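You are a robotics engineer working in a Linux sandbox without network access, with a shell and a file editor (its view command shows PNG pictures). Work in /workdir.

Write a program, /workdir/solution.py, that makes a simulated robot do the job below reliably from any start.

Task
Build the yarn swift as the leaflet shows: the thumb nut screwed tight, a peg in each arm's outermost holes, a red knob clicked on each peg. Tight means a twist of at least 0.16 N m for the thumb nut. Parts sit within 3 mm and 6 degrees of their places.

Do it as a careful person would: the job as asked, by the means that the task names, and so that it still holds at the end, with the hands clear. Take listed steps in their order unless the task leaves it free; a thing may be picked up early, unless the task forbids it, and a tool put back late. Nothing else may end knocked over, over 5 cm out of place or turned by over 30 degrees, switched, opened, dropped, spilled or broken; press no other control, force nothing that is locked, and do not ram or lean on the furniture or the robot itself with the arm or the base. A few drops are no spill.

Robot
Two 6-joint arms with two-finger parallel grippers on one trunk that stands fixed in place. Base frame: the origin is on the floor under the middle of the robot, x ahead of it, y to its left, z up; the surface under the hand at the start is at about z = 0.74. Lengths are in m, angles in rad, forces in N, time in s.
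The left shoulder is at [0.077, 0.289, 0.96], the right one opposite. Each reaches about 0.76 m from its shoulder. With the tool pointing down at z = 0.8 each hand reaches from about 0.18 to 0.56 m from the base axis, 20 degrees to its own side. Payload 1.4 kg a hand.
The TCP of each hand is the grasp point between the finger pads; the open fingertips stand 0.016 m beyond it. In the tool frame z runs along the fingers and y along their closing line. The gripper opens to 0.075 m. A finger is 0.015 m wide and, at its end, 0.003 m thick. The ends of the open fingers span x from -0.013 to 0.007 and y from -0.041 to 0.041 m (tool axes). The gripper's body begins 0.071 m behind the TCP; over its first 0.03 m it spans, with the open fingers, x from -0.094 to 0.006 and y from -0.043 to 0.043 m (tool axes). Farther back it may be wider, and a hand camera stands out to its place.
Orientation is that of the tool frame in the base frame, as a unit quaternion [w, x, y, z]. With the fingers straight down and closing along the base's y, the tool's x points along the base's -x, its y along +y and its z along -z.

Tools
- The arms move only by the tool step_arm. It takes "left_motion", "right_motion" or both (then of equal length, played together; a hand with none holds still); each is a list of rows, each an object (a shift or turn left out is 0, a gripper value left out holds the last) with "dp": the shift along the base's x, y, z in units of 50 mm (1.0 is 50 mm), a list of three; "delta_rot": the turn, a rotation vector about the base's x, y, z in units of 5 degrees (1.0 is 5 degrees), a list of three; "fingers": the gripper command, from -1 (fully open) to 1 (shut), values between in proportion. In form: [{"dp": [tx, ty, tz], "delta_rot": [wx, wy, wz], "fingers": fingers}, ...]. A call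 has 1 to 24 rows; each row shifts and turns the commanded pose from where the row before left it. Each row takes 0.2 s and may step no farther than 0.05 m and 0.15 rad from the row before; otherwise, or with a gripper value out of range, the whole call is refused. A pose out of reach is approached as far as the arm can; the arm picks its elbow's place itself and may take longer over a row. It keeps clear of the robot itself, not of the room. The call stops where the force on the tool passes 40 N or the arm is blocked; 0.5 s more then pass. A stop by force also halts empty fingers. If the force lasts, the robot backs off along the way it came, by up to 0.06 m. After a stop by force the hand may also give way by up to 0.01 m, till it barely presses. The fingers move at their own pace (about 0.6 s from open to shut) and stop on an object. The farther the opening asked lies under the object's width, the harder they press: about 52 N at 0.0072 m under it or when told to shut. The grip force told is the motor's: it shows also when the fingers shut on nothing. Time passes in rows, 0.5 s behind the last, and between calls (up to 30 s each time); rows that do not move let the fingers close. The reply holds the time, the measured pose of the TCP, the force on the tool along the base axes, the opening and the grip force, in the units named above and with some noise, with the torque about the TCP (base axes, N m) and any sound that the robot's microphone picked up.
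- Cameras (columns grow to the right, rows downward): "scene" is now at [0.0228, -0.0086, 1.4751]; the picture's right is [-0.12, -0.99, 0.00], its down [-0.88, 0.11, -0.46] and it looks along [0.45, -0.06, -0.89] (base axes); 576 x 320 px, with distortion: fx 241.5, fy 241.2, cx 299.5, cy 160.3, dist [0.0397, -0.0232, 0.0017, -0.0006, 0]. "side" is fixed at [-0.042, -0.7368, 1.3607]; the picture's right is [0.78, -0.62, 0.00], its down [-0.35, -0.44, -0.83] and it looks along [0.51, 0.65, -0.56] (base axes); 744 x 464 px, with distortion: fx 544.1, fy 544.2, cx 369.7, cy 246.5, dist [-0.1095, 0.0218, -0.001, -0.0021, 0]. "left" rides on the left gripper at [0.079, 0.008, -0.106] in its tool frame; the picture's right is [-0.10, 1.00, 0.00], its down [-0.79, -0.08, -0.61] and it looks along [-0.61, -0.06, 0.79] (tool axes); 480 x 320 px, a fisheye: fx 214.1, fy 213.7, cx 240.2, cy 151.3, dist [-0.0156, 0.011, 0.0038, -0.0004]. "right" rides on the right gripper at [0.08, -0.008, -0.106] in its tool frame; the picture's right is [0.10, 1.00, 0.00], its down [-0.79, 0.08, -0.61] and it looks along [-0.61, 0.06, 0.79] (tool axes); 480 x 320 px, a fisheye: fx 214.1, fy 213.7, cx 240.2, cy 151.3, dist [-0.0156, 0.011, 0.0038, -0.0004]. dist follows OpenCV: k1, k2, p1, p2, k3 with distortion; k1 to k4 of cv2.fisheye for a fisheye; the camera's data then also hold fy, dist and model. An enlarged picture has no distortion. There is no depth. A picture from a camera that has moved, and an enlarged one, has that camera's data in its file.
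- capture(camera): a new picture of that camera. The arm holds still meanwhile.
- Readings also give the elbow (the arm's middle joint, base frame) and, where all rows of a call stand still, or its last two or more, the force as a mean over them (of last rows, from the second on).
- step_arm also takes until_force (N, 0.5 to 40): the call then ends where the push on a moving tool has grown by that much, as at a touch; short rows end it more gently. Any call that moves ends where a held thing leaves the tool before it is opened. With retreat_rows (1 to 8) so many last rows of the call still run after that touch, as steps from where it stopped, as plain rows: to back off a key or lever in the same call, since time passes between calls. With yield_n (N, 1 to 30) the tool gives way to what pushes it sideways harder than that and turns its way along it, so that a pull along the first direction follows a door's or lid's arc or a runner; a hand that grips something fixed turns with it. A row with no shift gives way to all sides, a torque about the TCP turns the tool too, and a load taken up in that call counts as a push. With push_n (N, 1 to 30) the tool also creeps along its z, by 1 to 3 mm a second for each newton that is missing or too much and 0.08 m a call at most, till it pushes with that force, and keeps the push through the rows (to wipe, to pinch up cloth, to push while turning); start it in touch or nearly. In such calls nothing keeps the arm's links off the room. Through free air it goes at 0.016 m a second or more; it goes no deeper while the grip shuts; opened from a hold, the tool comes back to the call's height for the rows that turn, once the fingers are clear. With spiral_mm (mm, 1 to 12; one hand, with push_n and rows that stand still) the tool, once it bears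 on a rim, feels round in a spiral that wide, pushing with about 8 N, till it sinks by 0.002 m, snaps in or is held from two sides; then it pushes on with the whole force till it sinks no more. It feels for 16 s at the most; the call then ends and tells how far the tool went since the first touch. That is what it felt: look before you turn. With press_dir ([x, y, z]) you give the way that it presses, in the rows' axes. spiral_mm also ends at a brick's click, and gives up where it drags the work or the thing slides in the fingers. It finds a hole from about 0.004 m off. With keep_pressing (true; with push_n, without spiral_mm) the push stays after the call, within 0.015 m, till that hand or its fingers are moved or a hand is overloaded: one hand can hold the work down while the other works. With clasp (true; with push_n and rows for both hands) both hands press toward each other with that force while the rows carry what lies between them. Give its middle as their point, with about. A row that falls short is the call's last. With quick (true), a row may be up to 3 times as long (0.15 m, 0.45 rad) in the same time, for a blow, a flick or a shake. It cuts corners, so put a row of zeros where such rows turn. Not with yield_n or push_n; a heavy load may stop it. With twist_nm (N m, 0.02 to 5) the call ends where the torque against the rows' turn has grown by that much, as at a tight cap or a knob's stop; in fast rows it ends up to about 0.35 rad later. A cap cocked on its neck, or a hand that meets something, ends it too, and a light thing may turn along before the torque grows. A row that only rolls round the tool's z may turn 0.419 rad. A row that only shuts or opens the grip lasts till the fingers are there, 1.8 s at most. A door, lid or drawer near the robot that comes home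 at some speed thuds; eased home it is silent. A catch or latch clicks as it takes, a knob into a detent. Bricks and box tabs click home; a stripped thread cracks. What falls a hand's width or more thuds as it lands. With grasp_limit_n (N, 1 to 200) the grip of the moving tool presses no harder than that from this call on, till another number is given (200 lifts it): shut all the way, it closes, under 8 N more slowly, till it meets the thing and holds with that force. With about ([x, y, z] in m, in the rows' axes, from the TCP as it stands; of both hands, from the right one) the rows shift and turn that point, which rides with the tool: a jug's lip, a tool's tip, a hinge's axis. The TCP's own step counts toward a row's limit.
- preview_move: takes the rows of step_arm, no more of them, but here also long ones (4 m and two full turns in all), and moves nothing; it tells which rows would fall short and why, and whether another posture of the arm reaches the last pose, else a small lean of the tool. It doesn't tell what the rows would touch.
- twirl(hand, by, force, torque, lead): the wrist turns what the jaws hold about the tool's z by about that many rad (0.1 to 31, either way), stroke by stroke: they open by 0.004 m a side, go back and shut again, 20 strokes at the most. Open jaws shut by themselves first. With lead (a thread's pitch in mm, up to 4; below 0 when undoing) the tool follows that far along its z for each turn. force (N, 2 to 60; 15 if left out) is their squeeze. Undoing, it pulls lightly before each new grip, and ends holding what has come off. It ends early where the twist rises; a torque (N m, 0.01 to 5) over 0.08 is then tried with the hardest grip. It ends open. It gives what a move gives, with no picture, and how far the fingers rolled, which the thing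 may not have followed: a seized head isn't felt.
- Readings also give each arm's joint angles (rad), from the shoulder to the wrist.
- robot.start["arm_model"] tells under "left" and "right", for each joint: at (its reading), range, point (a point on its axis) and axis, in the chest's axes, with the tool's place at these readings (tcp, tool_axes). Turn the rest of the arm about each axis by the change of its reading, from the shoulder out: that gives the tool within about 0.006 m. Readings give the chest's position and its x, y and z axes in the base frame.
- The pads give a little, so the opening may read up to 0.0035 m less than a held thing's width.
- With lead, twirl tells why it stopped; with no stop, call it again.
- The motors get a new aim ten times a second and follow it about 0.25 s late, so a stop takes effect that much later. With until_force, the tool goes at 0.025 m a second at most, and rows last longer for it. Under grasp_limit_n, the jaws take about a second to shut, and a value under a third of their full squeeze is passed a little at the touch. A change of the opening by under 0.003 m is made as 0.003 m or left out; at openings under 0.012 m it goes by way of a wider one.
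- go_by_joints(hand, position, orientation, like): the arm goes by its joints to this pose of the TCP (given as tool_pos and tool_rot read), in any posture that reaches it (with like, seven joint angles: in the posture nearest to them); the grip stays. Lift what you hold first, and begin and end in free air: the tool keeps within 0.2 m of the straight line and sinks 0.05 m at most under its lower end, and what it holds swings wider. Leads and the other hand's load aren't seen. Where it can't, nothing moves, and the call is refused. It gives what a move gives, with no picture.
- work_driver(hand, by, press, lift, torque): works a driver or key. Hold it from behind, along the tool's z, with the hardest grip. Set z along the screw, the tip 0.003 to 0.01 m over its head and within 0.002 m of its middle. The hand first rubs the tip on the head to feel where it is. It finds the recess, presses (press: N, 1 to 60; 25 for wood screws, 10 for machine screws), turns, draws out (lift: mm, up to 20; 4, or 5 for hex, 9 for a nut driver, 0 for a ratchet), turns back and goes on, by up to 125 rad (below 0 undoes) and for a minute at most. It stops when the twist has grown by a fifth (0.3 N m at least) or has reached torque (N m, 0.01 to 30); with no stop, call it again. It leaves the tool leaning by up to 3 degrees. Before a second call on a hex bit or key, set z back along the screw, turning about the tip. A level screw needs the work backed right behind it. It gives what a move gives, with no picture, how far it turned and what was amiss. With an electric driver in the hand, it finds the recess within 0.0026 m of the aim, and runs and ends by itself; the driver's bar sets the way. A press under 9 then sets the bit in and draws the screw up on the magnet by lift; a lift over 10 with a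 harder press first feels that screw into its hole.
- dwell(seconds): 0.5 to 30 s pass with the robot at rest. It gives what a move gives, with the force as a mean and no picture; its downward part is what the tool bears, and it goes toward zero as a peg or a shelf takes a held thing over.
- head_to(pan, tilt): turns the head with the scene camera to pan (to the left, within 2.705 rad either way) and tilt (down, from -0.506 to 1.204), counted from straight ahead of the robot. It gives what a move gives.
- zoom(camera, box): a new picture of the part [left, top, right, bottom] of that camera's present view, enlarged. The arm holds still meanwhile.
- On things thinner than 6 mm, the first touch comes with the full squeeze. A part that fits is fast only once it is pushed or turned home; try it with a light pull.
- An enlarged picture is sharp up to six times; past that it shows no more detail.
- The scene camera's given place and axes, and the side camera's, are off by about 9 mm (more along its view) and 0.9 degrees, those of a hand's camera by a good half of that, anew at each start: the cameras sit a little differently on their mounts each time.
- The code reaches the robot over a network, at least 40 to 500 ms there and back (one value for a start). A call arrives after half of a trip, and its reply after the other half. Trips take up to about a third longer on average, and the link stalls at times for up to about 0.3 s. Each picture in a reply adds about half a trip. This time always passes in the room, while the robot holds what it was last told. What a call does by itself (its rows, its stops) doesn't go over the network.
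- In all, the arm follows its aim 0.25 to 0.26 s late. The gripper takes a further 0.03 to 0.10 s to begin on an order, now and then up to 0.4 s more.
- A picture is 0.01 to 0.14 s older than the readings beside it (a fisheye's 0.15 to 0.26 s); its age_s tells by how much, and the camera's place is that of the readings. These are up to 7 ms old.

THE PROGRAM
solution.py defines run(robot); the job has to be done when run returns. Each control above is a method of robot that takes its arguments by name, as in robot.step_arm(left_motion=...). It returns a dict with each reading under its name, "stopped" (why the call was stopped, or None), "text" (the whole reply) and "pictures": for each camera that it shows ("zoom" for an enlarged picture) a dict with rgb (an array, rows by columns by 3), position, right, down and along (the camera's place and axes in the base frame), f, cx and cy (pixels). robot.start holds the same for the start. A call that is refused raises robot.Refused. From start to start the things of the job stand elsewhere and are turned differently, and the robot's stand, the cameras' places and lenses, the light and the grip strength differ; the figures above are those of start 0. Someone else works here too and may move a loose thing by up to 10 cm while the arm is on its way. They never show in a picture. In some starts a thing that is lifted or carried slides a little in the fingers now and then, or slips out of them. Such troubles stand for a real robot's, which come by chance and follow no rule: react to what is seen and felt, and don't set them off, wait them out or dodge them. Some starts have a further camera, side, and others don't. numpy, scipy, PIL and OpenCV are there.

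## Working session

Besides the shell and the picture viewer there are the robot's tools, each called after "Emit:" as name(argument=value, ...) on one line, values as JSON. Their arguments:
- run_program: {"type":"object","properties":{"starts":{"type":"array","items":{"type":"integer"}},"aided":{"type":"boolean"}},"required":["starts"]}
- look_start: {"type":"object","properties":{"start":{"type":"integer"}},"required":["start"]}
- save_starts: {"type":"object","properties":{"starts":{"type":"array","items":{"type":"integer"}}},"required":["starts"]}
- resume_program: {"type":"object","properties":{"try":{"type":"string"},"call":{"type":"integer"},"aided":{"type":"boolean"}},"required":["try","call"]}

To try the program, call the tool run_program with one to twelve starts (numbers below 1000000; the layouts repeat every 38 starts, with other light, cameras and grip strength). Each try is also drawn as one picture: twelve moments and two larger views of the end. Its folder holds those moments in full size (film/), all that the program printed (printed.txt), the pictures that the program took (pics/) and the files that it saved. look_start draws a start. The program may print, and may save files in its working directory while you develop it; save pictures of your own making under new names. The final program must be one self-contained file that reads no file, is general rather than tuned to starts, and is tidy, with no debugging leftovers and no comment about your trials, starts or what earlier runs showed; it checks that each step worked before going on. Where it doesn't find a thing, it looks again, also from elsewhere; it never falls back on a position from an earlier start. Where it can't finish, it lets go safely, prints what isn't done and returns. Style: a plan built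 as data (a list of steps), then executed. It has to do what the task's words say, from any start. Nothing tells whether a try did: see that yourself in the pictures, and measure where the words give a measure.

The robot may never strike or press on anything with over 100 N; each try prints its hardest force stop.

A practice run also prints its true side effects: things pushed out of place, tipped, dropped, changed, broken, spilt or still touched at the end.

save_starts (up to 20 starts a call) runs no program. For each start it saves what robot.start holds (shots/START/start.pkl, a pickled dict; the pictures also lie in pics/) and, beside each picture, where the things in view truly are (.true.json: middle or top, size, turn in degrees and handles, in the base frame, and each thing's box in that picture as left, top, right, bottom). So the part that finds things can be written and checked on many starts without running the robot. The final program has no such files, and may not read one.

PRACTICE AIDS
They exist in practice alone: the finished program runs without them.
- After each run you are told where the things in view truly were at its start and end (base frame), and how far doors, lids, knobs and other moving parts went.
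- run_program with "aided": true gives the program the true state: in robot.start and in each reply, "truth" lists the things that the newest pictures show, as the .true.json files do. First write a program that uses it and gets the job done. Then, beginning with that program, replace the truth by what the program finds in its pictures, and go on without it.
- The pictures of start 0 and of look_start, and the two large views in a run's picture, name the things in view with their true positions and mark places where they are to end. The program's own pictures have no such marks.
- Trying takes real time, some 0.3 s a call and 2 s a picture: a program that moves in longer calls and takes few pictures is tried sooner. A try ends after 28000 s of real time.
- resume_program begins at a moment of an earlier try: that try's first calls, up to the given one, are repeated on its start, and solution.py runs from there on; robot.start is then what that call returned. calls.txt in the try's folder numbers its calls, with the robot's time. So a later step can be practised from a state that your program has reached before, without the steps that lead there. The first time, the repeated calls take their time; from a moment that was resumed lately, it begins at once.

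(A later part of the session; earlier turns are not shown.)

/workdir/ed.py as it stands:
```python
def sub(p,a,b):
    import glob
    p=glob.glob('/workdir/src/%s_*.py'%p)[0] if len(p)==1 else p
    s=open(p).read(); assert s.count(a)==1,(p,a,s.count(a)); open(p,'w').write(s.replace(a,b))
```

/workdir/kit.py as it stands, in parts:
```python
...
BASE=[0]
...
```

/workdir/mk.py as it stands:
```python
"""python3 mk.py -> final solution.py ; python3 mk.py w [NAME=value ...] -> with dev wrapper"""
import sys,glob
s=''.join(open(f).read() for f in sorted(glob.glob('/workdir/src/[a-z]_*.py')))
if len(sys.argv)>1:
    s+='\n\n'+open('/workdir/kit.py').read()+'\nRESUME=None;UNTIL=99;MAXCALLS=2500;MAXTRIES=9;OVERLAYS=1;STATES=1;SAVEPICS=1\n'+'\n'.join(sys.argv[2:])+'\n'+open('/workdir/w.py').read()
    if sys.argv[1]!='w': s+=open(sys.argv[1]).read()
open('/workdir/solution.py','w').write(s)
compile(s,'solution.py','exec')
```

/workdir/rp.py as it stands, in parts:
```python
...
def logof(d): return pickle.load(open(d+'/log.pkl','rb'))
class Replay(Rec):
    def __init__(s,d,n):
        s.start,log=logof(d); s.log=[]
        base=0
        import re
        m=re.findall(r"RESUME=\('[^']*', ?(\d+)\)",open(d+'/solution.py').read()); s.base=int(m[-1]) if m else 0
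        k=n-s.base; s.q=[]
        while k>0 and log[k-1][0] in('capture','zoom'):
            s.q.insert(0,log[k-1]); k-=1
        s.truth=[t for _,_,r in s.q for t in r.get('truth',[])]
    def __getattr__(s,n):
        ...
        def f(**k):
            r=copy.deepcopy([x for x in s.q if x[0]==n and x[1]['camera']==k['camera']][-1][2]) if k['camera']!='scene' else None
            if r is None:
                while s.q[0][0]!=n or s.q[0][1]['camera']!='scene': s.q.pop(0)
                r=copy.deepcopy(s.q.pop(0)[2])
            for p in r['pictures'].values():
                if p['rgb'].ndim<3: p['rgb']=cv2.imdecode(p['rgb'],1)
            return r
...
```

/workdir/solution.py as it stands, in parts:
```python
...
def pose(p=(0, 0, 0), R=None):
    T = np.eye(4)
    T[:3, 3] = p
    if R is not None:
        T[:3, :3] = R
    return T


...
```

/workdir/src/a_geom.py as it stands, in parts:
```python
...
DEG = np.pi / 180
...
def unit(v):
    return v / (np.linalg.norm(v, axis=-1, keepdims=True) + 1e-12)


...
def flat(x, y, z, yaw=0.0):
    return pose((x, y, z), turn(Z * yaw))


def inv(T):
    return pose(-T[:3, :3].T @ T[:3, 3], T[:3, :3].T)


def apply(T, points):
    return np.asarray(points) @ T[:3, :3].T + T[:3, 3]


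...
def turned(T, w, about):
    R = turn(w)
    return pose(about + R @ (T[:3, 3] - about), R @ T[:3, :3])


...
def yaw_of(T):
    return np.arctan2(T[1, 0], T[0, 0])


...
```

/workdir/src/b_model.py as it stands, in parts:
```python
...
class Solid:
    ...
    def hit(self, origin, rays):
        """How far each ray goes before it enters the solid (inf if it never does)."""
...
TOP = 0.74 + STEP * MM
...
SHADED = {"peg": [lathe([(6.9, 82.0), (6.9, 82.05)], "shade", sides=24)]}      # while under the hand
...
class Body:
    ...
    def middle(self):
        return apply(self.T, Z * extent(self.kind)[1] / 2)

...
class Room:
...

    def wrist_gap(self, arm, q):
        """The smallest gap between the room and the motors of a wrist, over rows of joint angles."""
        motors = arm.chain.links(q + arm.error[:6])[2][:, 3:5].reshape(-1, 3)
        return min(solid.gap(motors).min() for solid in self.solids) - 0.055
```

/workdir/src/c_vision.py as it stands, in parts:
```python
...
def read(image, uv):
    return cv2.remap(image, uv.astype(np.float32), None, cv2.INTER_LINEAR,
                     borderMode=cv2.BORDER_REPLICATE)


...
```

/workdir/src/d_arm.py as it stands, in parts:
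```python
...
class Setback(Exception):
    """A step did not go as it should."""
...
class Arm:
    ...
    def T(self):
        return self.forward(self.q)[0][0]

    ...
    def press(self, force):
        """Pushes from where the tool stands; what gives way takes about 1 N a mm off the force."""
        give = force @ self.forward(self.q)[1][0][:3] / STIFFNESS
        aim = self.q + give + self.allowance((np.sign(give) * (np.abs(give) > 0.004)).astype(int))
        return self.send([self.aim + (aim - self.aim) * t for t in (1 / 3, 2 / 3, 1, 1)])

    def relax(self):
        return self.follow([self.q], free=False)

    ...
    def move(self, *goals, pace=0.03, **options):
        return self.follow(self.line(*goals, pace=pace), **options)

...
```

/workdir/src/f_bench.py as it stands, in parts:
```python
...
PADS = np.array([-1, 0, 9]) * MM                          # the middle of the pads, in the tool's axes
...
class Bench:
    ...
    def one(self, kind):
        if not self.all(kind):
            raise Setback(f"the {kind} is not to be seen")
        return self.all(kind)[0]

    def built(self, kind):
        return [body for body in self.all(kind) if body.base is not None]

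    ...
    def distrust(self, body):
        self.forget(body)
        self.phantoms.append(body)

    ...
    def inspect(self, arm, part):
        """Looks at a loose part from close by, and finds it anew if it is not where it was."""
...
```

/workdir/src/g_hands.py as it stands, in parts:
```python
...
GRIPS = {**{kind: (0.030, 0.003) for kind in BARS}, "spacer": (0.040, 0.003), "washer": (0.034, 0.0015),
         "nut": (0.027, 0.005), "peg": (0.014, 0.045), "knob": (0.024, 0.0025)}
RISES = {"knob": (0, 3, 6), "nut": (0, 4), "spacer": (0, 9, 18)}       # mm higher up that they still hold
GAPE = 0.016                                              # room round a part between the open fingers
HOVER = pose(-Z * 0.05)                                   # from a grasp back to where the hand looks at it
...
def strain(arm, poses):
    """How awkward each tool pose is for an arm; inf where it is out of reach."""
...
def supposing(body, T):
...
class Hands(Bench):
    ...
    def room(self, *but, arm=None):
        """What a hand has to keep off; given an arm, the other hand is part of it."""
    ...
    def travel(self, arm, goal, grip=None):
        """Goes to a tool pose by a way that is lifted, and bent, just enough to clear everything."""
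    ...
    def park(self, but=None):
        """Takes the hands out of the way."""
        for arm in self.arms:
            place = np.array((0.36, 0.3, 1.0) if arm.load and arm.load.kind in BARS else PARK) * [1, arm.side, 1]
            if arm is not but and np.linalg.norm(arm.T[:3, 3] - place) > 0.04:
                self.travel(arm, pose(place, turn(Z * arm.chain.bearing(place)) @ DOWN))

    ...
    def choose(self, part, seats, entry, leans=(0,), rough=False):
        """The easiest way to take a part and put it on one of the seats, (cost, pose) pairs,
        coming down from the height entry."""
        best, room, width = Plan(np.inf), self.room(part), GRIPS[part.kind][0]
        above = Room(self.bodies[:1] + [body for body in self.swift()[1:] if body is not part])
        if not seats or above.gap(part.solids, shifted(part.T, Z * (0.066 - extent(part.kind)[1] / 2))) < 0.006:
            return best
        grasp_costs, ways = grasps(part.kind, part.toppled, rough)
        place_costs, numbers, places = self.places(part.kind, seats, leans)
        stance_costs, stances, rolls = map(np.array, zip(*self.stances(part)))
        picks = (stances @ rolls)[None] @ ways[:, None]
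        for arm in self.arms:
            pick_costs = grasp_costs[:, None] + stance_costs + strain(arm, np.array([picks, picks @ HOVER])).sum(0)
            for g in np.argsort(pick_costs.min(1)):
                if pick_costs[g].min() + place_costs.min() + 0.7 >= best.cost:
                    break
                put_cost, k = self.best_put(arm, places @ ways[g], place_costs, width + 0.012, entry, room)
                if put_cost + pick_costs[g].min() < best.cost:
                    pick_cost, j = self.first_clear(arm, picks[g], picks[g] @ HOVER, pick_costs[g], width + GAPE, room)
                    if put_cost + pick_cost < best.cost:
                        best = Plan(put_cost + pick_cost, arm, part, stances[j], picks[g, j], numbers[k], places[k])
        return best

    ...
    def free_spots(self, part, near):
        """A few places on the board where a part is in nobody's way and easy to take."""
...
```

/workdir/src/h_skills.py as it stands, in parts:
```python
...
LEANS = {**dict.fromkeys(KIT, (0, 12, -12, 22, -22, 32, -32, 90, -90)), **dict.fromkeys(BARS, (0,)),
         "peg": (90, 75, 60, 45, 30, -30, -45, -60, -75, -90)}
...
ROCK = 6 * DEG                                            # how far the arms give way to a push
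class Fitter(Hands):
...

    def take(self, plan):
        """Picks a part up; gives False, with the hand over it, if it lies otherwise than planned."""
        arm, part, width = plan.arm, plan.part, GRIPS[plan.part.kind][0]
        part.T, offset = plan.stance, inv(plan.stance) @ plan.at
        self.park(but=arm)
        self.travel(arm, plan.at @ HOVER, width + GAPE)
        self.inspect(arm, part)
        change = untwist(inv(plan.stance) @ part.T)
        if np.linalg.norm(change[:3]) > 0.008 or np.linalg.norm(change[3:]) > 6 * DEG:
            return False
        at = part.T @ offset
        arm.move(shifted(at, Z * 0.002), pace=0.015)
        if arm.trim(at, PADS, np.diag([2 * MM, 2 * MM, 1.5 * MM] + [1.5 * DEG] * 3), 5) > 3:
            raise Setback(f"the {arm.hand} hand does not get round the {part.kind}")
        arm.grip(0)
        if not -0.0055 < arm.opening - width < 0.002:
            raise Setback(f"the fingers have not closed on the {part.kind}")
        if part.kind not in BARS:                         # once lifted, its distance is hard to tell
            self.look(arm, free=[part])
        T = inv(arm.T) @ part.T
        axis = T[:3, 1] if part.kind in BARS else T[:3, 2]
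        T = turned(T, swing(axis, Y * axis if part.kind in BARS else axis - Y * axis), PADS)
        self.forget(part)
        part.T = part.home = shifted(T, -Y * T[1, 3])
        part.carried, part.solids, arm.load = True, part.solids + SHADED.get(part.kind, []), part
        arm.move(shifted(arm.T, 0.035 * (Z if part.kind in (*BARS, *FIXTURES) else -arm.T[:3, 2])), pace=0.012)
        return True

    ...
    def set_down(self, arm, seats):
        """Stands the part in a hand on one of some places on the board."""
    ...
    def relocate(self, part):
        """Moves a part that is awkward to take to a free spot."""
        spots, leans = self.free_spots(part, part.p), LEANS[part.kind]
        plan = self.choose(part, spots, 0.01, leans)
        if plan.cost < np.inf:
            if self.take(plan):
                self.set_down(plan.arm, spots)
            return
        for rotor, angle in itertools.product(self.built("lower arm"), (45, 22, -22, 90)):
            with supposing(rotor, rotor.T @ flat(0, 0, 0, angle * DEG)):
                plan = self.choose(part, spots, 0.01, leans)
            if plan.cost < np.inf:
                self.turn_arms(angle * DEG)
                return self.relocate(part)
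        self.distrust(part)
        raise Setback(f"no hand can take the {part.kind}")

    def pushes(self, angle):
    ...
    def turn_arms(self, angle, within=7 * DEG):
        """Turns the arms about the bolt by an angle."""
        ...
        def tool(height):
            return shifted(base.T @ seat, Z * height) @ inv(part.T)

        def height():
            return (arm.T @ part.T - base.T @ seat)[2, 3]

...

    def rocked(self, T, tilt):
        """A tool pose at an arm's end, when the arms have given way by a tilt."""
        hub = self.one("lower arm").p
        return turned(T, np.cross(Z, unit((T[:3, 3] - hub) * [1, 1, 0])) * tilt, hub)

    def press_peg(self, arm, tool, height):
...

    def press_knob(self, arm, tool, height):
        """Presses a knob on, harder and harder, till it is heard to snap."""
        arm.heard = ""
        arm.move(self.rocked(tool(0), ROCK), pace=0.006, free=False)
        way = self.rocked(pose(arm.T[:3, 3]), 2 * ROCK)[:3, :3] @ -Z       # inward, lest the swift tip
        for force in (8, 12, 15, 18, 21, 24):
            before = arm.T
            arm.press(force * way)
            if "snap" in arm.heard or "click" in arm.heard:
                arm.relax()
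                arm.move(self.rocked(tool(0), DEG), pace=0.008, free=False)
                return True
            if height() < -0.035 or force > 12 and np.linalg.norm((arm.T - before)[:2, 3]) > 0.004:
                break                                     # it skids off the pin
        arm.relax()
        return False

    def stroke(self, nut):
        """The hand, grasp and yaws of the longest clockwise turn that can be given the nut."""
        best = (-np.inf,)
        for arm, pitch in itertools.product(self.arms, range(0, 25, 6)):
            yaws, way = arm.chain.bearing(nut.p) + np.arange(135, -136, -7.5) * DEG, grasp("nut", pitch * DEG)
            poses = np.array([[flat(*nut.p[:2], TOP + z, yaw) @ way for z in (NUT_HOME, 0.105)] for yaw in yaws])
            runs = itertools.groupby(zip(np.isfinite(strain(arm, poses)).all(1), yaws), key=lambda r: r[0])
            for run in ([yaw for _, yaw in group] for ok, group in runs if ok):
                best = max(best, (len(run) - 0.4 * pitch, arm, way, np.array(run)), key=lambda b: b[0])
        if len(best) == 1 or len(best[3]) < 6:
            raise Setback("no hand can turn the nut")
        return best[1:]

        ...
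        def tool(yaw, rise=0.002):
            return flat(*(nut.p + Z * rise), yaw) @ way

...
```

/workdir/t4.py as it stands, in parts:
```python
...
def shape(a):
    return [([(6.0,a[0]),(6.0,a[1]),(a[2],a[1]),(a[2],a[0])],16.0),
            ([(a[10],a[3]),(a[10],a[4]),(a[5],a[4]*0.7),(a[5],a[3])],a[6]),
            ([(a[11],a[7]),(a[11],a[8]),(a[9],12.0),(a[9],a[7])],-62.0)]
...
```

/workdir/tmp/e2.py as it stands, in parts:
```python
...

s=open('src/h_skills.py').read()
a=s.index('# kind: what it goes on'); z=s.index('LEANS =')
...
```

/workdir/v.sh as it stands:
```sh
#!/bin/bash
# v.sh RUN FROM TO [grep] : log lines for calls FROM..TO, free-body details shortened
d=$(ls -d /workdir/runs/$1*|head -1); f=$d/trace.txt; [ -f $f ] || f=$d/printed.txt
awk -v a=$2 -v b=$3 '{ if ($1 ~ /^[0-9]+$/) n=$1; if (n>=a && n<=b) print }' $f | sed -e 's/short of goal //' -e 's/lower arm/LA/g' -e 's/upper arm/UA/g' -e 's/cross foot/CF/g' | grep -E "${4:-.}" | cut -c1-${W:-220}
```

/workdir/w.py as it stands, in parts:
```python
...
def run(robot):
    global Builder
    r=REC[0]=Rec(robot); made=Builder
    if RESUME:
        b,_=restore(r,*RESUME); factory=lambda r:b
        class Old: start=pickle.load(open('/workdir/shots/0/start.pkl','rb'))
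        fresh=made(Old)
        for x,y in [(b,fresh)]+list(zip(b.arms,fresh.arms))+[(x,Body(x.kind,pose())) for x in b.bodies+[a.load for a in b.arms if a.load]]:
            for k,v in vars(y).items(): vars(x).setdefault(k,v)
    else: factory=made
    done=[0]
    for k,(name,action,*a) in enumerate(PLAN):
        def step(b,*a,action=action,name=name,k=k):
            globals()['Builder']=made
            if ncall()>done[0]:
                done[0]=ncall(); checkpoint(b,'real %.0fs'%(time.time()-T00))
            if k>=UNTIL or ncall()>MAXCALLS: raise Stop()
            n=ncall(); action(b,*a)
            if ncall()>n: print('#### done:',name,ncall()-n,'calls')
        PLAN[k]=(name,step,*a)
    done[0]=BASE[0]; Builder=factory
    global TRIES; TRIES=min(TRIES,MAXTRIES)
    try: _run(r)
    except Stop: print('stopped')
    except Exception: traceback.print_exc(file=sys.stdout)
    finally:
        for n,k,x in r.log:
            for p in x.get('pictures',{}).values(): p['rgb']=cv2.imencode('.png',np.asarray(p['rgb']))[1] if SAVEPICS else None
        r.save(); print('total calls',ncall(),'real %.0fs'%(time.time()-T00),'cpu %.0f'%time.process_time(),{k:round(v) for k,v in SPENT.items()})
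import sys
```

```bash
cd /workdir && python3 - <<'EOF'
from ed import sub
sub('h','''        spots, leans = self.free_spots(part, part.p), LEANS[part.kind]
        plan = self.choose(part, spots, 0.01, leans)
        if plan.cost < np.inf:
            if self.take(plan):
                self.set_down(plan.arm, spots)
            return
        for rotor, angle in itertools.product(self.built("lower arm"), (45, 22, -22, 90)):
            with supposing(rotor, rotor.T @ flat(0, 0, 0, angle * DEG)):
                plan = self.choose(part, spots, 0.01, leans)
            if plan.cost < np.inf:
                self.turn_arms(angle * DEG)
                return self.relocate(part)
        self.distrust(part)
        raise Setback(f"no hand can take the {part.kind}")
''','''        spots = self.free_spots(part, part.p)
        plan = self.choose_move(part, spots)
        if plan.cost < np.inf:
            if self.take(plan):
                self.set_down(plan.arm, spots)
            return
        for rotor, angle in itertools.product(self.built("lower arm"), (45, 22, -22, 90)):
            with supposing(rotor, rotor.T @ flat(0, 0, 0, angle * DEG)):
                plan = self.choose_move(part, spots)
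            if plan.cost < np.inf:
                self.turn_arms(angle * DEG)
                return self.relocate(part)
        with supposing(part, flat(*part.middle[:2], TOP + 0.02, yaw_of(part.T))):
            plan = self.choose_move(part, spots)          # perhaps it lies otherwise than it seems
        part.tries += 1
        if plan.cost == np.inf or part.tries > 1:
            self.distrust(part)
            raise Setback(f"no hand can take the {part.kind}")
        self.approach(plan)

    def choose_move(self, part, spots):
        plan = self.choose(part, spots, 0.01, LEANS[part.kind])
        if plan.cost > 10 and part.kind in RISES:
            return min(plan, self.choose(part, spots, 0.01, LEANS[part.kind], True), key=lambda p: p.cost)
        return plan
''')
sub('h','''    def take(self, plan):
        """Picks a part up; gives False, with the hand over it, if it lies otherwise than planned."""
        arm, part, width = plan.arm, plan.part, GRIPS[plan.part.kind][0]
        part.T, offset = plan.stance, inv(plan.stance) @ plan.at
        self.park(but=arm)
        self.travel(arm, plan.at @ HOVER, width + GAPE)
        self.inspect(arm, part)
''','''    def approach(self, plan):
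        self.park(but=plan.arm)
        self.travel(plan.arm, plan.at @ HOVER, GRIPS[plan.part.kind][0] + GAPE)
        self.inspect(plan.arm, plan.part)

    def take(self, plan):
        """Picks a part up; gives False, with the hand over it, if it lies otherwise than planned."""
        arm, part, width = plan.arm, plan.part, GRIPS[plan.part.kind][0]
        part.T, offset = plan.stance, inv(plan.stance) @ plan.at
        self.approach(plan)
''')
sub('h','''        part.carried, part.solids, arm.load = True, part.solids + SHADED.get(part.kind, []), part
''','''        part.carried, part.solids, part.tries = True, part.solids + SHADED.get(part.kind, []), 0
        arm.load, arm.heard = part, ""
''')
sub('g','''            pick_costs = grasp_costs[:, None] + stance_costs + strain(arm, np.array([picks, picks @ HOVER])).sum(0)
''','''            pick_costs = grasp_costs[:, None] + stance_costs + strain(arm, np.array([picks, picks @ HOVER])).sum(0)
            pick_costs[room.hides(part.middle, (picks @ HOVER @ arm.mount)[..., :3, 3])] = np.inf
''')
sub('b','''    def wrist_gap(self, arm, q):''','''    def hides(self, point, eyes):
        """Whether something stands between a point and each of some eyes."""
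        rays = (eyes - point).reshape(-1, 3)
        free = np.min([solid.hit(point, unit(rays)) for solid in self.solids], 0)
        return (free < np.linalg.norm(rays, axis=1)).reshape(eyes.shape[:-1])

    def wrist_gap(self, arm, q):''')
sub('h','''    def rocked(self, T, tilt):
        """A tool pose at an arm's end, when the arms have given way by a tilt."""
        hub = self.one("lower arm").p
        return turned(T, np.cross(Z, unit((T[:3, 3] - hub) * [1, 1, 0])) * tilt, hub)
''','''    def rocked(self, T, tilt, less=0.0):
        """A tool pose at an arm's end, when the arms have given way by a tilt; it may lean less."""
        hub = self.one("lower arm").p
        axis = np.cross(Z, unit((T[:3, 3] - hub) * [1, 1, 0]))
        return turned(turned(T, -axis * less, apply(T, PADS)), axis * tilt, hub)
''')
s=open('src/h_skills.py').read()
a=s.index('    def press_knob('); z=s.index('    def stroke(')
s=s[:a]+'''    def press_knob(self, arm, tool, height):
        """Presses a knob on, harder and harder, till it is heard to snap. The push goes inward,
        lest the swift tip; that leans the peg in its hole, and the knob has to lean with it."""
        def snapped():
            return "snap" in arm.heard or "click" in arm.heard

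        way = self.rocked(tool(0), 2 * ROCK)[:3, :3] @ tool(0)[:3, :3].T @ -Z
        for less in (2 * DEG, 4.5 * DEG):
            arm.move(self.rocked(tool(0), ROCK, less), pace=0.006, free=False)
            for force in (8, 12, 15, 18, 21, 24):
                before = arm.T
                arm.press(force * way)
                skids = height() < -0.035 or force > 12 and np.linalg.norm((arm.T - before)[:2, 3]) > 0.004
                if skids or snapped():
                    break
            arm.relax()
            if skids or snapped():
                break
        if snapped():
            arm.move(self.rocked(tool(0), DEG), pace=0.008, free=False)
        return snapped()

'''+s[z:]
open('src/h_skills.py','w').write(s)

w=open('w.py').read()
w=w.replace("""        for n,k,x in r.log:
            for p in x.get('pictures',{}).values(): p['rgb']=cv2.imencode('.png',np.asarray(p['rgb']))[1] if SAVEPICS else None
""","""        for i,(n,k,x) in enumerate(r.log):
            for c,p in x.get('pictures',{}).items():
                f='p%04d_%s.png'%(BASE[0]+i+1,c)
                if SAVEPICS: cv2.imwrite(f,np.asarray(p['rgb']))
                p['rgb']=f
""")
open('w.py','w').write(w)
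r=open('rp.py').read()
r=r.replace("s.start,log=logof(d); s.log=[]","s.start,log=logof(d); s.log=[]; s.d=d").replace("if p['rgb'].ndim<3: p['rgb']=cv2.imdecode(p['rgb'],1)","p['rgb']=cv2.imread(s.d+'/'+p['rgb'])")
r=r.replace("if k['camera']!='scene' else None","if k['camera']!='scene' else None\n            if r and n=='zoom':\n                z=[x for x in s.q if x[0]==n and x[1]['camera']==k['camera']]; r=copy.deepcopy(min(z,key=lambda x:np.abs(np.subtract(x[1]['box'],k['box'])).sum())[2])")
open('rp.py','w').write(r)
EOF
grep -n "def turned" -A5 src/a_geom.py; rm -rf runs/02[0-9]* runs/03[0-8]*/o*.jpg; df -h /workdir | tail -1; time ./dry.sh 19 16 7 0
```

```text
76:def turned(T, w, about):
77-    R = turn(w)
78-    return pose(about + R @ (T[:3, 3] - about), R @ T[:3, :3])
79-
80-
81-def pose_errors(goals, poses):
/dev/vda        252G  8.7G   73G  11% /
19 [ 0.34 -0.08  0.75] []
   foot[c9.5 r p0 a37] -> [28. 28.] 29 nut[c4.4 l p-12] -> [147. 164.] 88 cross foot[c4.5 l p8 a27] yaw 74 spacer[c4.6 l p-12] washer[c0.7 r p12] lower arm[c7.7 l p8 a-25] yaw 135 TURN 29 upper arm[c3.3 r p8 a28] yaw -105 nut[c2.6 l p12] stroke r 239 p0 peg[c2.1 r p12] peg[c2.3 r p12] peg[c4.4 r p36] TURN 90 peg[c2.4 r p12] knob[c2.1 r p12] knob[c2.9 r p-4] TURN -90 knob[c3.7 r p-12] knob[c4.0 r p-60] -> [126. -36.] 75 TURN -90 knob[c2.8 r p-4] TURN -90 16s
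7 [ 0.34 -0.03  0.75] []
   foot[c9.1 r p0 a37] -> [28. -0.] -45 knob[c4.7 r p-4] -> [  52. -213.] 89 cross foot[c3.8 l p8 a28] yaw 180 spacer[c2.9 l p4] washer[c1.0 l p12] lower arm[c6.8 l p16 a25] yaw 135 TURN -29 upper arm[c3.3 r p8 a28] yaw -165 nut[c3.3 r p28] stroke r 239 p0 TURN -14 peg[c2.2 r p12] peg[c2.8 r p20] peg[c4.4 r p36] peg[c5.0 r p4] knob[c2.2 r p12] knob[c2.7 r p-4] TURN 90 knob[c2.4 r p20] TURN 90 knob[c4.2 r p-12] 12s
16 [ 0.48 -0.08  0.75] []
   foot[c14.7 r p8 a37 r5] -> [-28. -28.] -90 cross foot[c6.1 l p24 a-38 r5] yaw 135 spacer[c2.2 r p20] washer[c2.2 r p36] lower arm[c16.0 l p25 a-44 r13] yaw 120 upper arm[c6.9 r p16 a27 r-14] yaw -150 TURN 45 nut[c2.6 l p4] -> [ 24. 179.] -15 nut[c3.7 r p36] stroke r 225 p0 TURN -29 peg[c2.3 r p20] peg[c2.6 r p20] peg[c2.8 r p12] peg[c5.9 r p36] knob[c2.2 r p4] knob[c2.3 l p20] knob[c5.1 r p20] knob[c5.2 r p36] -> [-170.   95.] 14 TURN 90 knob[c3.5 r p28] 12s
0 [ 0.48 -0.08  0.75] []
   foot[c13.5 r p8 a37 r5] -> [-42.  -0.] 75 cross foot[c5.7 l p16 a-48 r5] yaw 120 spacer[c2.6 l p4] -> [ 54. 160.] -14 spacer[c3.6 l p28] washer[c1.4 l p28] lower arm[c15.7 l p25 a-24 r13] yaw 135 upper arm[c6.9 r p16 a27 r-14] yaw -135 nut[c2.4 r p20] stroke r 225 p0 TURN -15 peg[c2.3 r p12] peg[c2.5 r p12] peg[c3.1 r p28] peg[c4.4 r p36] knob[c2.2 r p4] knob[c4.2 r p12] knob[c4.3 r p28] -> [-141.   96.] 30 knob[c5.6 r p36] TURN 45 knob[c3.2 r p-4] -> [ -92. -174.] -44 TURN -45 TURN -90 knob[c3.5 r p12] 14s
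real	0m28.443s
user	0m54.571s
sys	0m0.258s
```

```bash
cd /workdir && python3 - <<'EOF'
from ed import sub
sub('h','''self.rocked(tool(0), 2 * ROCK)[:3, :3] @ tool(0)[:3, :3].T @ -Z''','''self.rocked(pose(arm.T[:3, 3]), 2 * ROCK)[:3, :3] @ -Z''')
EOF
python3 mk.py w MAXTRIES=4 && grep -c "def choose_move" solution.py
```

```text
1
```

Emit:
run_program(starts=[19,16,10,14])

```text
start 19: the program ran to its end; ended at 1318 s after 754 calls; force stops 0; side effects: none; picture: runs/044_start19/film.png
truly, at the start (base frame, m): cross foot middle [0.405, 0.195, 0.758], turned -88.0 degrees; swift spacer middle [0.204, 0.217, 0.766], turned -108.0 degrees; thrust washer middle [0.325, 0.11, 0.76], turned -90.0 degrees; swift arm middle [0.497, 0.155, 0.758], turned -91.0 degrees; swift arm middle [0.475, -0.295, 0.758], turned -90.0 degrees; swift peg middle [0.39, -0.313, 0.796], turned -90.0 degrees; swift peg middle [0.39, -0.358, 0.796], turned -90.0 degrees; swift peg middle [0.39, -0.403, 0.796], turned -90.0 degrees; swift peg middle [0.39, -0.448, 0.796], turned -90.0 degrees; thumb nut middle [0.198, 0.036, 0.758], turned -103.0 degrees; peg knob middle [0.427, -0.468, 0.759], turned 136.0 degrees; peg knob middle [0.232, -0.262, 0.759], turned 58.0 degrees; peg knob middle [0.293, -0.329, 0.759], turned -37.0 degrees; peg knob middle [0.174, -0.404, 0.754], turned -58.0 degrees; swift foot middle [0.335, -0.08, 0.794], turned -45.0 degrees; swift project board middle [0.345, -0.08, 0.753], turned -90.0 degrees
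truly, at the end (base frame, m): cross foot middle [0.366, -0.047, 0.758], turned -143.0 degrees; swift spacer middle [0.366, -0.047, 0.784], turned 69.0 degrees; thrust washer middle [0.365, -0.047, 0.804], turned -113.0 degrees; swift arm middle [0.365, -0.047, 0.816], turned -53.0 degrees; swift arm middle [0.365, -0.047, 0.816], turned -145.0 degrees; swift peg middle [0.235, -0.14, 0.854], turned -157.0 degrees; swift peg middle [0.496, 0.046, 0.854], turned 5.0 degrees; swift peg middle [0.269, 0.081, 0.854], turned -11.0 degrees; swift peg middle [0.461, -0.175, 0.854], turned -35.0 degrees; thumb nut middle [0.366, -0.047, 0.836], turned 138.0 degrees; peg knob middle [0.495, 0.046, 0.901], turned 141.0 degrees; peg knob middle [0.235, -0.14, 0.901], turned 117.0 degrees; peg knob middle [0.269, 0.081, 0.901], turned -77.0 degrees; peg knob middle [0.461, -0.175, 0.901], turned -5.0 degrees; swift project board middle [0.345, -0.08, 0.753], turned -90.0 degrees; swift foot middle [0.366, -0.047, 0.794], turned -55.0 degrees
 482 the peg did not go in; once more
 754 The yarn swift is built.
 754 total calls 754 real 2198s cpu 126 {'head_to': 1, 'step_arm': 1802, 'capture': 108, 'zoom': 153}

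start 16: the program ran to its end; ended at 1063 s after 673 calls; force stops 0; side effects: none; picture: runs/044_start16/film.png
truly, at the start (base frame, m): cross foot middle [0.555, 0.195, 0.758], turned -88.0 degrees; swift spacer middle [0.36, 0.094, 0.766], turned 129.0 degrees; thrust washer middle [0.475, 0.11, 0.76], turned -90.0 degrees; swift arm middle [0.625, 0.135, 0.758], turned -90.0 degrees; swift arm middle [0.625, -0.295, 0.758], turned -90.0 degrees; swift peg middle [0.54, -0.312, 0.796], turned -90.0 degrees; swift peg middle [0.54, -0.357, 0.796], turned -90.0 degrees; swift peg middle [0.54, -0.402, 0.796], turned -90.0 degrees; swift peg middle [0.54, -0.447, 0.796], turned -90.0 degrees; thumb nut middle [0.351, 0.021, 0.758], turned 1.0 degrees; peg knob middle [0.352, -0.074, 0.759], turned 43.0 degrees; peg knob middle [0.495, -0.379, 0.759], turned -131.0 degrees; peg knob middle [0.365, -0.47, 0.759], turned 28.0 degrees; peg knob middle [0.545, -0.5, 0.755], turned -18.0 degrees; red jumper middle [0.533, -0.749, 0.767], its own corners (two of the hem, then the upper outer ends) [[0.542, -0.656, 0.745], [0.586, -0.861, 0.742], [0.523, -0.77, 0.741], [0.511, -0.757, 0.741]], the middle of its top edge [0.605, -0.773, 0.742], 15% lying open
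truly, at the end (base frame, m): cross foot middle [0.45, -0.121, 0.758], turned -53.0 degrees; swift spacer middle [0.45, -0.12, 0.784], turned 91.0 degrees; thrust washer middle [0.45, -0.12, 0.804], turned -89.0 degrees; swift arm middle [0.451, -0.12, 0.816], turned 37.0 degrees; swift arm middle [0.451, -0.12, 0.816], turned -55.0 degrees; swift peg middle [0.322, -0.216, 0.854], turned 50.0 degrees; swift peg middle [0.579, -0.025, 0.854], turned 21.0 degrees; swift peg middle [0.543, -0.252, 0.853], turned 33.0 degrees; swift peg middle [0.359, 0.01, 0.855], turned 46.0 degrees; thumb nut middle [0.45, -0.121, 0.836], turned 0.0 degrees; peg knob middle [0.359, 0.01, 0.902], turned -6.0 degrees; peg knob middle [0.322, -0.216, 0.901], turned 25.0 degrees; peg knob middle [0.543, -0.252, 0.9], turned 170.0 degrees; peg knob middle [0.579, -0.025, 0.901], turned 51.0 degrees; swift foot middle [0.45, -0.121, 0.794], turned 36.0 degrees; swift project board middle [0.495, -0.08, 0.753], turned -90.0 degrees
truly, parts that move: second right window handle turns from 0 (shut) to 90 (open) degrees: 0 at the start, 0 to 0 on the way, 0 at the end
 143 put the arm with its notch up on the bolt: the left hand did not arrive
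 673 The yarn swift is built.
 673 total calls 673 real 1832s cpu 95 {'head_to': 1, 'step_arm': 1531, 'capture': 84, 'zoom': 111}

start 10: the program ran to its end; ended at 1258 s after 870 calls; force stops 0; side effects: none; picture: runs/044_start10/film.png
truly, at the start (base frame, m): cross foot middle [0.555, 0.245, 0.758], turned -88.0 degrees; swift spacer middle [0.489, 0.309, 0.766], turned -143.0 degrees; thrust washer middle [0.475, 0.16, 0.76], turned -90.0 degrees; swift arm middle [0.625, 0.185, 0.758], turned -90.0 degrees; swift arm middle [0.625, -0.245, 0.758], turned -90.0 degrees; swift peg middle [0.54, -0.263, 0.796], turned -90.0 degrees; swift peg middle [0.54, -0.308, 0.796], turned -90.0 degrees; swift peg middle [0.54, -0.353, 0.796], turned -90.0 degrees; swift peg middle [0.54, -0.398, 0.796], turned -90.0 degrees; thumb nut middle [0.317, -0.058, 0.749], turned -9.0 degrees; peg knob middle [0.382, -0.25, 0.759], turned 128.0 degrees; peg knob middle [0.344, -0.366, 0.759], turned -171.0 degrees; peg knob middle [0.346, -0.428, 0.759], turned 24.0 degrees; peg knob middle [0.43, -0.395, 0.759], turned 77.0 degrees; swift foot middle [0.485, -0.03, 0.794], turned -45.0 degrees; swift project board middle [0.495, -0.03, 0.753], turned -90.0 degrees
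truly, at the end (base frame, m): cross foot middle [0.439, -0.021, 0.758], turned -125.0 degrees; swift spacer middle [0.439, -0.02, 0.784], turned 155.0 degrees; thrust washer middle [0.44, -0.021, 0.804], turned -113.0 degrees; swift arm middle [0.439, -0.021, 0.816], turned -34.0 degrees; swift arm middle [0.439, -0.021, 0.816], turned -125.0 degrees; swift peg middle [0.346, -0.152, 0.853], turned -64.0 degrees; swift peg middle [0.305, 0.068, 0.854], turned -38.0 degrees; swift peg middle [0.531, 0.11, 0.855], turned -129.0 degrees; swift peg middle [0.572, -0.11, 0.854], turned -52.0 degrees; thumb nut middle [0.439, -0.021, 0.836], turned -26.0 degrees; peg knob middle [0.531, 0.11, 0.902], turned 39.0 degrees; peg knob middle [0.346, -0.152, 0.9], turned -8.0 degrees; peg knob middle [0.572, -0.11, 0.901], turned -69.0 degrees; peg knob middle [0.305, 0.068, 0.901], turned 31.0 degrees
truly, parts that move: second right window handle turns from 0 (shut) to 90 (open) degrees: 0 at the start, 0 to 0 on the way, 0 at the end
  70 the cross foot did not go in; once more
  87 the cross foot did not go in; once more
 104 the cross foot did not go in; once more
 128 the cross foot did not go in; once more
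 129 lap the cross foot over the foot: the cross foot does not go in
 161 the cross foot did not go in; once more
 199 the cross foot did not go in; once more
 870 The yarn swift is built.
 870 total calls 870 real 2203s cpu 122 {'head_to': 1, 'step_arm': 1795, 'capture': 102, 'zoom': 173}

start 14: the program ran to its end; ended at 1038 s after 699 calls; force stops 0; side effects: none; picture: runs/044_start14/film.png
truly, at the start (base frame, m): cross foot middle [0.505, 0.195, 0.758], turned -88.0 degrees; swift spacer middle [0.272, 0.162, 0.762], turned -103.0 degrees; thrust washer middle [0.425, 0.11, 0.76], turned -90.0 degrees; swift arm middle [0.575, 0.135, 0.758], turned -90.0 degrees; swift arm middle [0.575, -0.295, 0.758], turned -90.0 degrees; swift peg middle [0.49, -0.313, 0.796], turned -90.0 degrees; swift peg middle [0.49, -0.358, 0.796], turned -90.0 degrees; swift peg middle [0.49, -0.403, 0.796], turned -90.0 degrees; swift peg middle [0.49, -0.448, 0.796], turned -90.0 degrees; thumb nut middle [0.408, 0.217, 0.758], turned -139.0 degrees; peg knob middle [0.446, -0.348, 0.759], turned -169.0 degrees; peg knob middle [0.313, -0.353, 0.759], turned -160.0 degrees; peg knob middle [0.33, -0.229, 0.759], turned 88.0 degrees; peg knob middle [0.276, -0.407, 0.755], turned -119.0 degrees; red jumper middle [0.483, -0.749, 0.767], its own corners (two of the hem, then the upper outer ends) [[0.492, -0.656, 0.745], [0.535, -0.861, 0.742], [0.472, -0.77, 0.741], [0.46, -0.757, 0.741]], the middle of its top edge [0.555, -0.774, 0.742], 15% lying open
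truly, at the end (base frame, m): cross foot middle [0.394, -0.072, 0.758], turned -164.0 degrees; swift spacer middle [0.393, -0.072, 0.784], turned 164.0 degrees; thrust washer middle [0.394, -0.073, 0.804], turned -108.0 degrees; swift arm middle [0.393, -0.072, 0.816], turned -73.0 degrees; swift arm middle [0.393, -0.072, 0.816], turned 16.0 degrees; swift peg middle [0.44, -0.225, 0.854], turned -77.0 degrees; swift peg middle [0.346, 0.081, 0.854], turned -22.0 degrees; swift peg middle [0.238, -0.115, 0.853], turned -26.0 degrees; swift peg middle [0.547, -0.029, 0.855], turned -42.0 degrees; thumb nut middle [0.393, -0.072, 0.836], turned -164.0 degrees; peg knob middle [0.238, -0.115, 0.9], turned -115.0 degrees; peg knob middle [0.44, -0.225, 0.901], turned -131.0 degrees; peg knob middle [0.346, 0.081, 0.901], turned 78.0 degrees; peg knob middle [0.547, -0.029, 0.902], turned -147.0 degrees; swift foot middle [0.393, -0.072, 0.794], turned 105.0 degrees; swift project board middle [0.445, -0.08, 0.753], turned -90.0 degrees
 699 The yarn swift is built.
 699 total calls 699 real 1769s cpu 101 {'head_to': 1, 'step_arm': 1480, 'capture': 77, 'zoom': 101}
```

```bash
cd /workdir && W=200 ./v.sh 044_start10 29 90; W=200 ./v.sh 044_start16 136 152
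```

```text
  30   look [0.5 -0.6 0.2 0.2 0 0.2] board 0.86 | foot [0.1 -0.1 0 0 0 0.2] 0.95/451 
#### done: set the foot within reach 17 calls
== checkpoint real 95s call 30
  30 take <c5.0 left CF@[543, 239, 749] pitch -8 along 27 roll 0 tilt 0>
  31  travel left [542, 274, 818] off [0.4 -6.8 1.3 -0.3 -0.2 -0.5]
  31  inspect left CF@[543, 239, 749]
  33   look [-1.0 -2.9 5.7 -0.5 -0.8 0] board 0.99 | CF [0.2 0.2 0 0 0 0.1] 0.93/364 
  35  trim 1 x [0 0.2 -7.9 0 0.6 0] -> [-0.5 0.4 -1.1 0 0.6 0] left 0.7
  36  grip 0.000 ->0.0294
  36  forget CF@[543, 239, 749]
  37  -> take True
  37 insert left foot@[434, -36, 749] 
  38  travel left [441, -9, 871] off [1.9 5.3 4.7 -0.7 0 0.5]
  38  watcher left 
  39   travel right [430, -390, 1010] off [1.1 6.2 3.2 0.6 -0.4 0.2]
  40   look [1.1 -1.3 1.3 0 0.5 0.4] board 0.90
  40  line_up left foot@[434, -36, 749]  0.081 right 0
  42   look [0.8 -0.9 -2.8 -0.1 0.2 0.1] board 1.00 | CF [-1.3 0 0 0 0.7 -0.3] 0.91/255  | foot [0.2 -0.4 0 0 0 0.2] 0.88/268 
  44   cross [-4.9 0.7 0.9 -0.2 -1.1 0.2] 0.96/117  base 0.95/250  
  50   trim 6 x [5 11 -7 -1 -1 1] -> [-0.4 -1.2 1.4 -1.8 -1.3 0.2] left 1.6
  52   look [-0.2 -0.2 -0.3 0 0 0] board 1.00 | CF [0 -0.6 1.0 -0.1 0.2 0.1] 0.84/264  | foot [0.3 0.4 0 0 0 0] 0.79/213 
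  54   cross [-1.0 0.3 -0.7 -0.1 -0.3 -0.1] 0.96/127  base 0.95/272  
  58   trim 4 x [0.2 0.5 1.5 -1.9 -1.2 0.2] -> [-0.5 -0.3 -0.9 -0.8 -1.6 0.4] left 1.2
  60   look [-0.1 0.1 -0.1 0 0 0] board 1.00 | CF [0.1 -0.3 0.7 0 0.1 0.1] 0.82/267  | foot [-0.5 -0.3 0 0 0 0.1] 0.92/213 
  62   cross [-2.0 0.6 0.1 -0.1 0 -0.1] 0.99/137  base 0.95/291  
  68   trim 6 x [-0.2 1.2 -1.6 -0.7 -1.5 0.5] -> [-0.7 -0.5 -1.5 -1.1 -1.7 -0.2] left 1.2
  69  soft  [-1.4 1.1 -8.9 0.7 0.8 0] F [-4.2 2.0 2.1] tz 0.02 open 0.0294
  70  push 4 [-1.3 0 -7.8 0.4 0.9 -0.1] F [-7.2 2.7 4.8] tz -0.02 open 0.0294
  70  slide_down left  
  70   -> slide_down False
the CF did not go in; once more
  71  soft  [1.3 -1.1 -4.3 0.5 -0.1 -0.1] F [0.1 0.1 -3.1] tz 0.04 open 0.0294
  71  line_up left foot@[434, -37, 749]  0.081 right -0.002
  73   look [-0.2 0 -0.7 0 -0.1 0.2] board 0.99 | CF [0.8 -0.6 1.1 0 0.3 0] 0.84/275  | foot [0 -0.5 0 0 0 0] 0.99/147 
  75   cross [-0.9 0.4 -1.0 0.1 -0.1 -0.1] 0.89/145  base 0.94/302  
  79   trim 4 x [2 -2 -11 0 -1 -0] -> [-0.4 -0.4 0.2 0.7 -0.7 -0.6] left 0.8
  81   look [0 0.7 0.6 0 -0.2 0] board 1.00 | CF [0.1 -0.4 0.8 0 0 0.2] 0.80/269  | foot [0 -0.1 0 0 0 0] 0.98/149 
  83   cross [0.8 0.1 -1.1 0 0.1 -0.2] 0.97/133  base 0.95/304  
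  85   trim 2 x [-1.0 -2.0 -0.1 0.7 -0.6 -0.5] -> [0 -0.6 -0.1 0.7 -0.6 -0.5] left 1.0
  86  soft  [-1.4 2.0 -8.4 0.7 0.7 0] F [-1.1 2.0 2.4] tz -0.04 open 0.0294
  87  push 4 [-1.3 1.8 -6.9 0.8 0.6 0] F [-1.2 1.0 7.4] tz -0.02 open 0.0294
  87  slide_down left  
  87   -> slide_down False
the CF did not go in; once more
  88  soft  [3.7 4.5 0.5 -0.2 -0.4 0.5] F [0.2 -0.7 -3.4] tz 0.02 open 0.0294
  88  line_up left foot@[433, -37, 749]  0.081 right 0.002
  90   look [0.3 0.7 -1.1 -0.1 0 0.2] board 1.00 | CF [1.0 -0.1 0.7 0.1 0.1 0.2] 0.84/262  | foot [-0.6 0.5 0 0 0 0] 0.91/209 
 136   look [0.7 -1.9 3.5 0.2 0.9 -0.3] board 0.96 | LA [-0.2 -0.1 0 0 0 0] 1.00/338 
 140  trim 3 x [-2.6 -0.6 -8.8 -0.1 0.5 -0.5] -> [-0.7 0.3 -0.8 0.2 0.9 -0.3] left 0.6
 141  grip 0.000 ->0.0307
 141  forget LA@[622, 128, 749]
 142  -> take True
 142 insert left foot@[458, -114, 749] 
put the arm with its notch up on the bolt: the left hand did not arrive
 143 recover
 144  soft  [0 -0.9 0.7 0 0 0.1] F [4.3 -3.1 -1.1] tz -0.01 open 0.0295
 145  soft  [0.6 -2.1 -0.6 0 -0.2 -0.1] F [-0.3 -1.2 -4.0] tz 0.04 open 0.0295
== checkpoint real 335s call 145
 146 travel left [360, 300, 1000] off [-0.3 -2.2 -4.6 -0.8 1.1 0.3]
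#### done: find the parts 4 calls
== checkpoint real 341s call 149
 149 insert left foot@[448, -126, 749] 
 150  travel left [440, -96, 885] off [4.8 3.5 2.6 -0.1 -0.6 0.4]
 150  watcher left 
 151   travel right [430, -390, 1010] off [2.4 -1.4 7.9 -0.4 -1.0 -0.1]
 152   look [-2.7 1.9 0.5 0 -0.2 0.3] board 0.83
 152  line_up left foot@[448, -126, 749]  0.032 right 0
```

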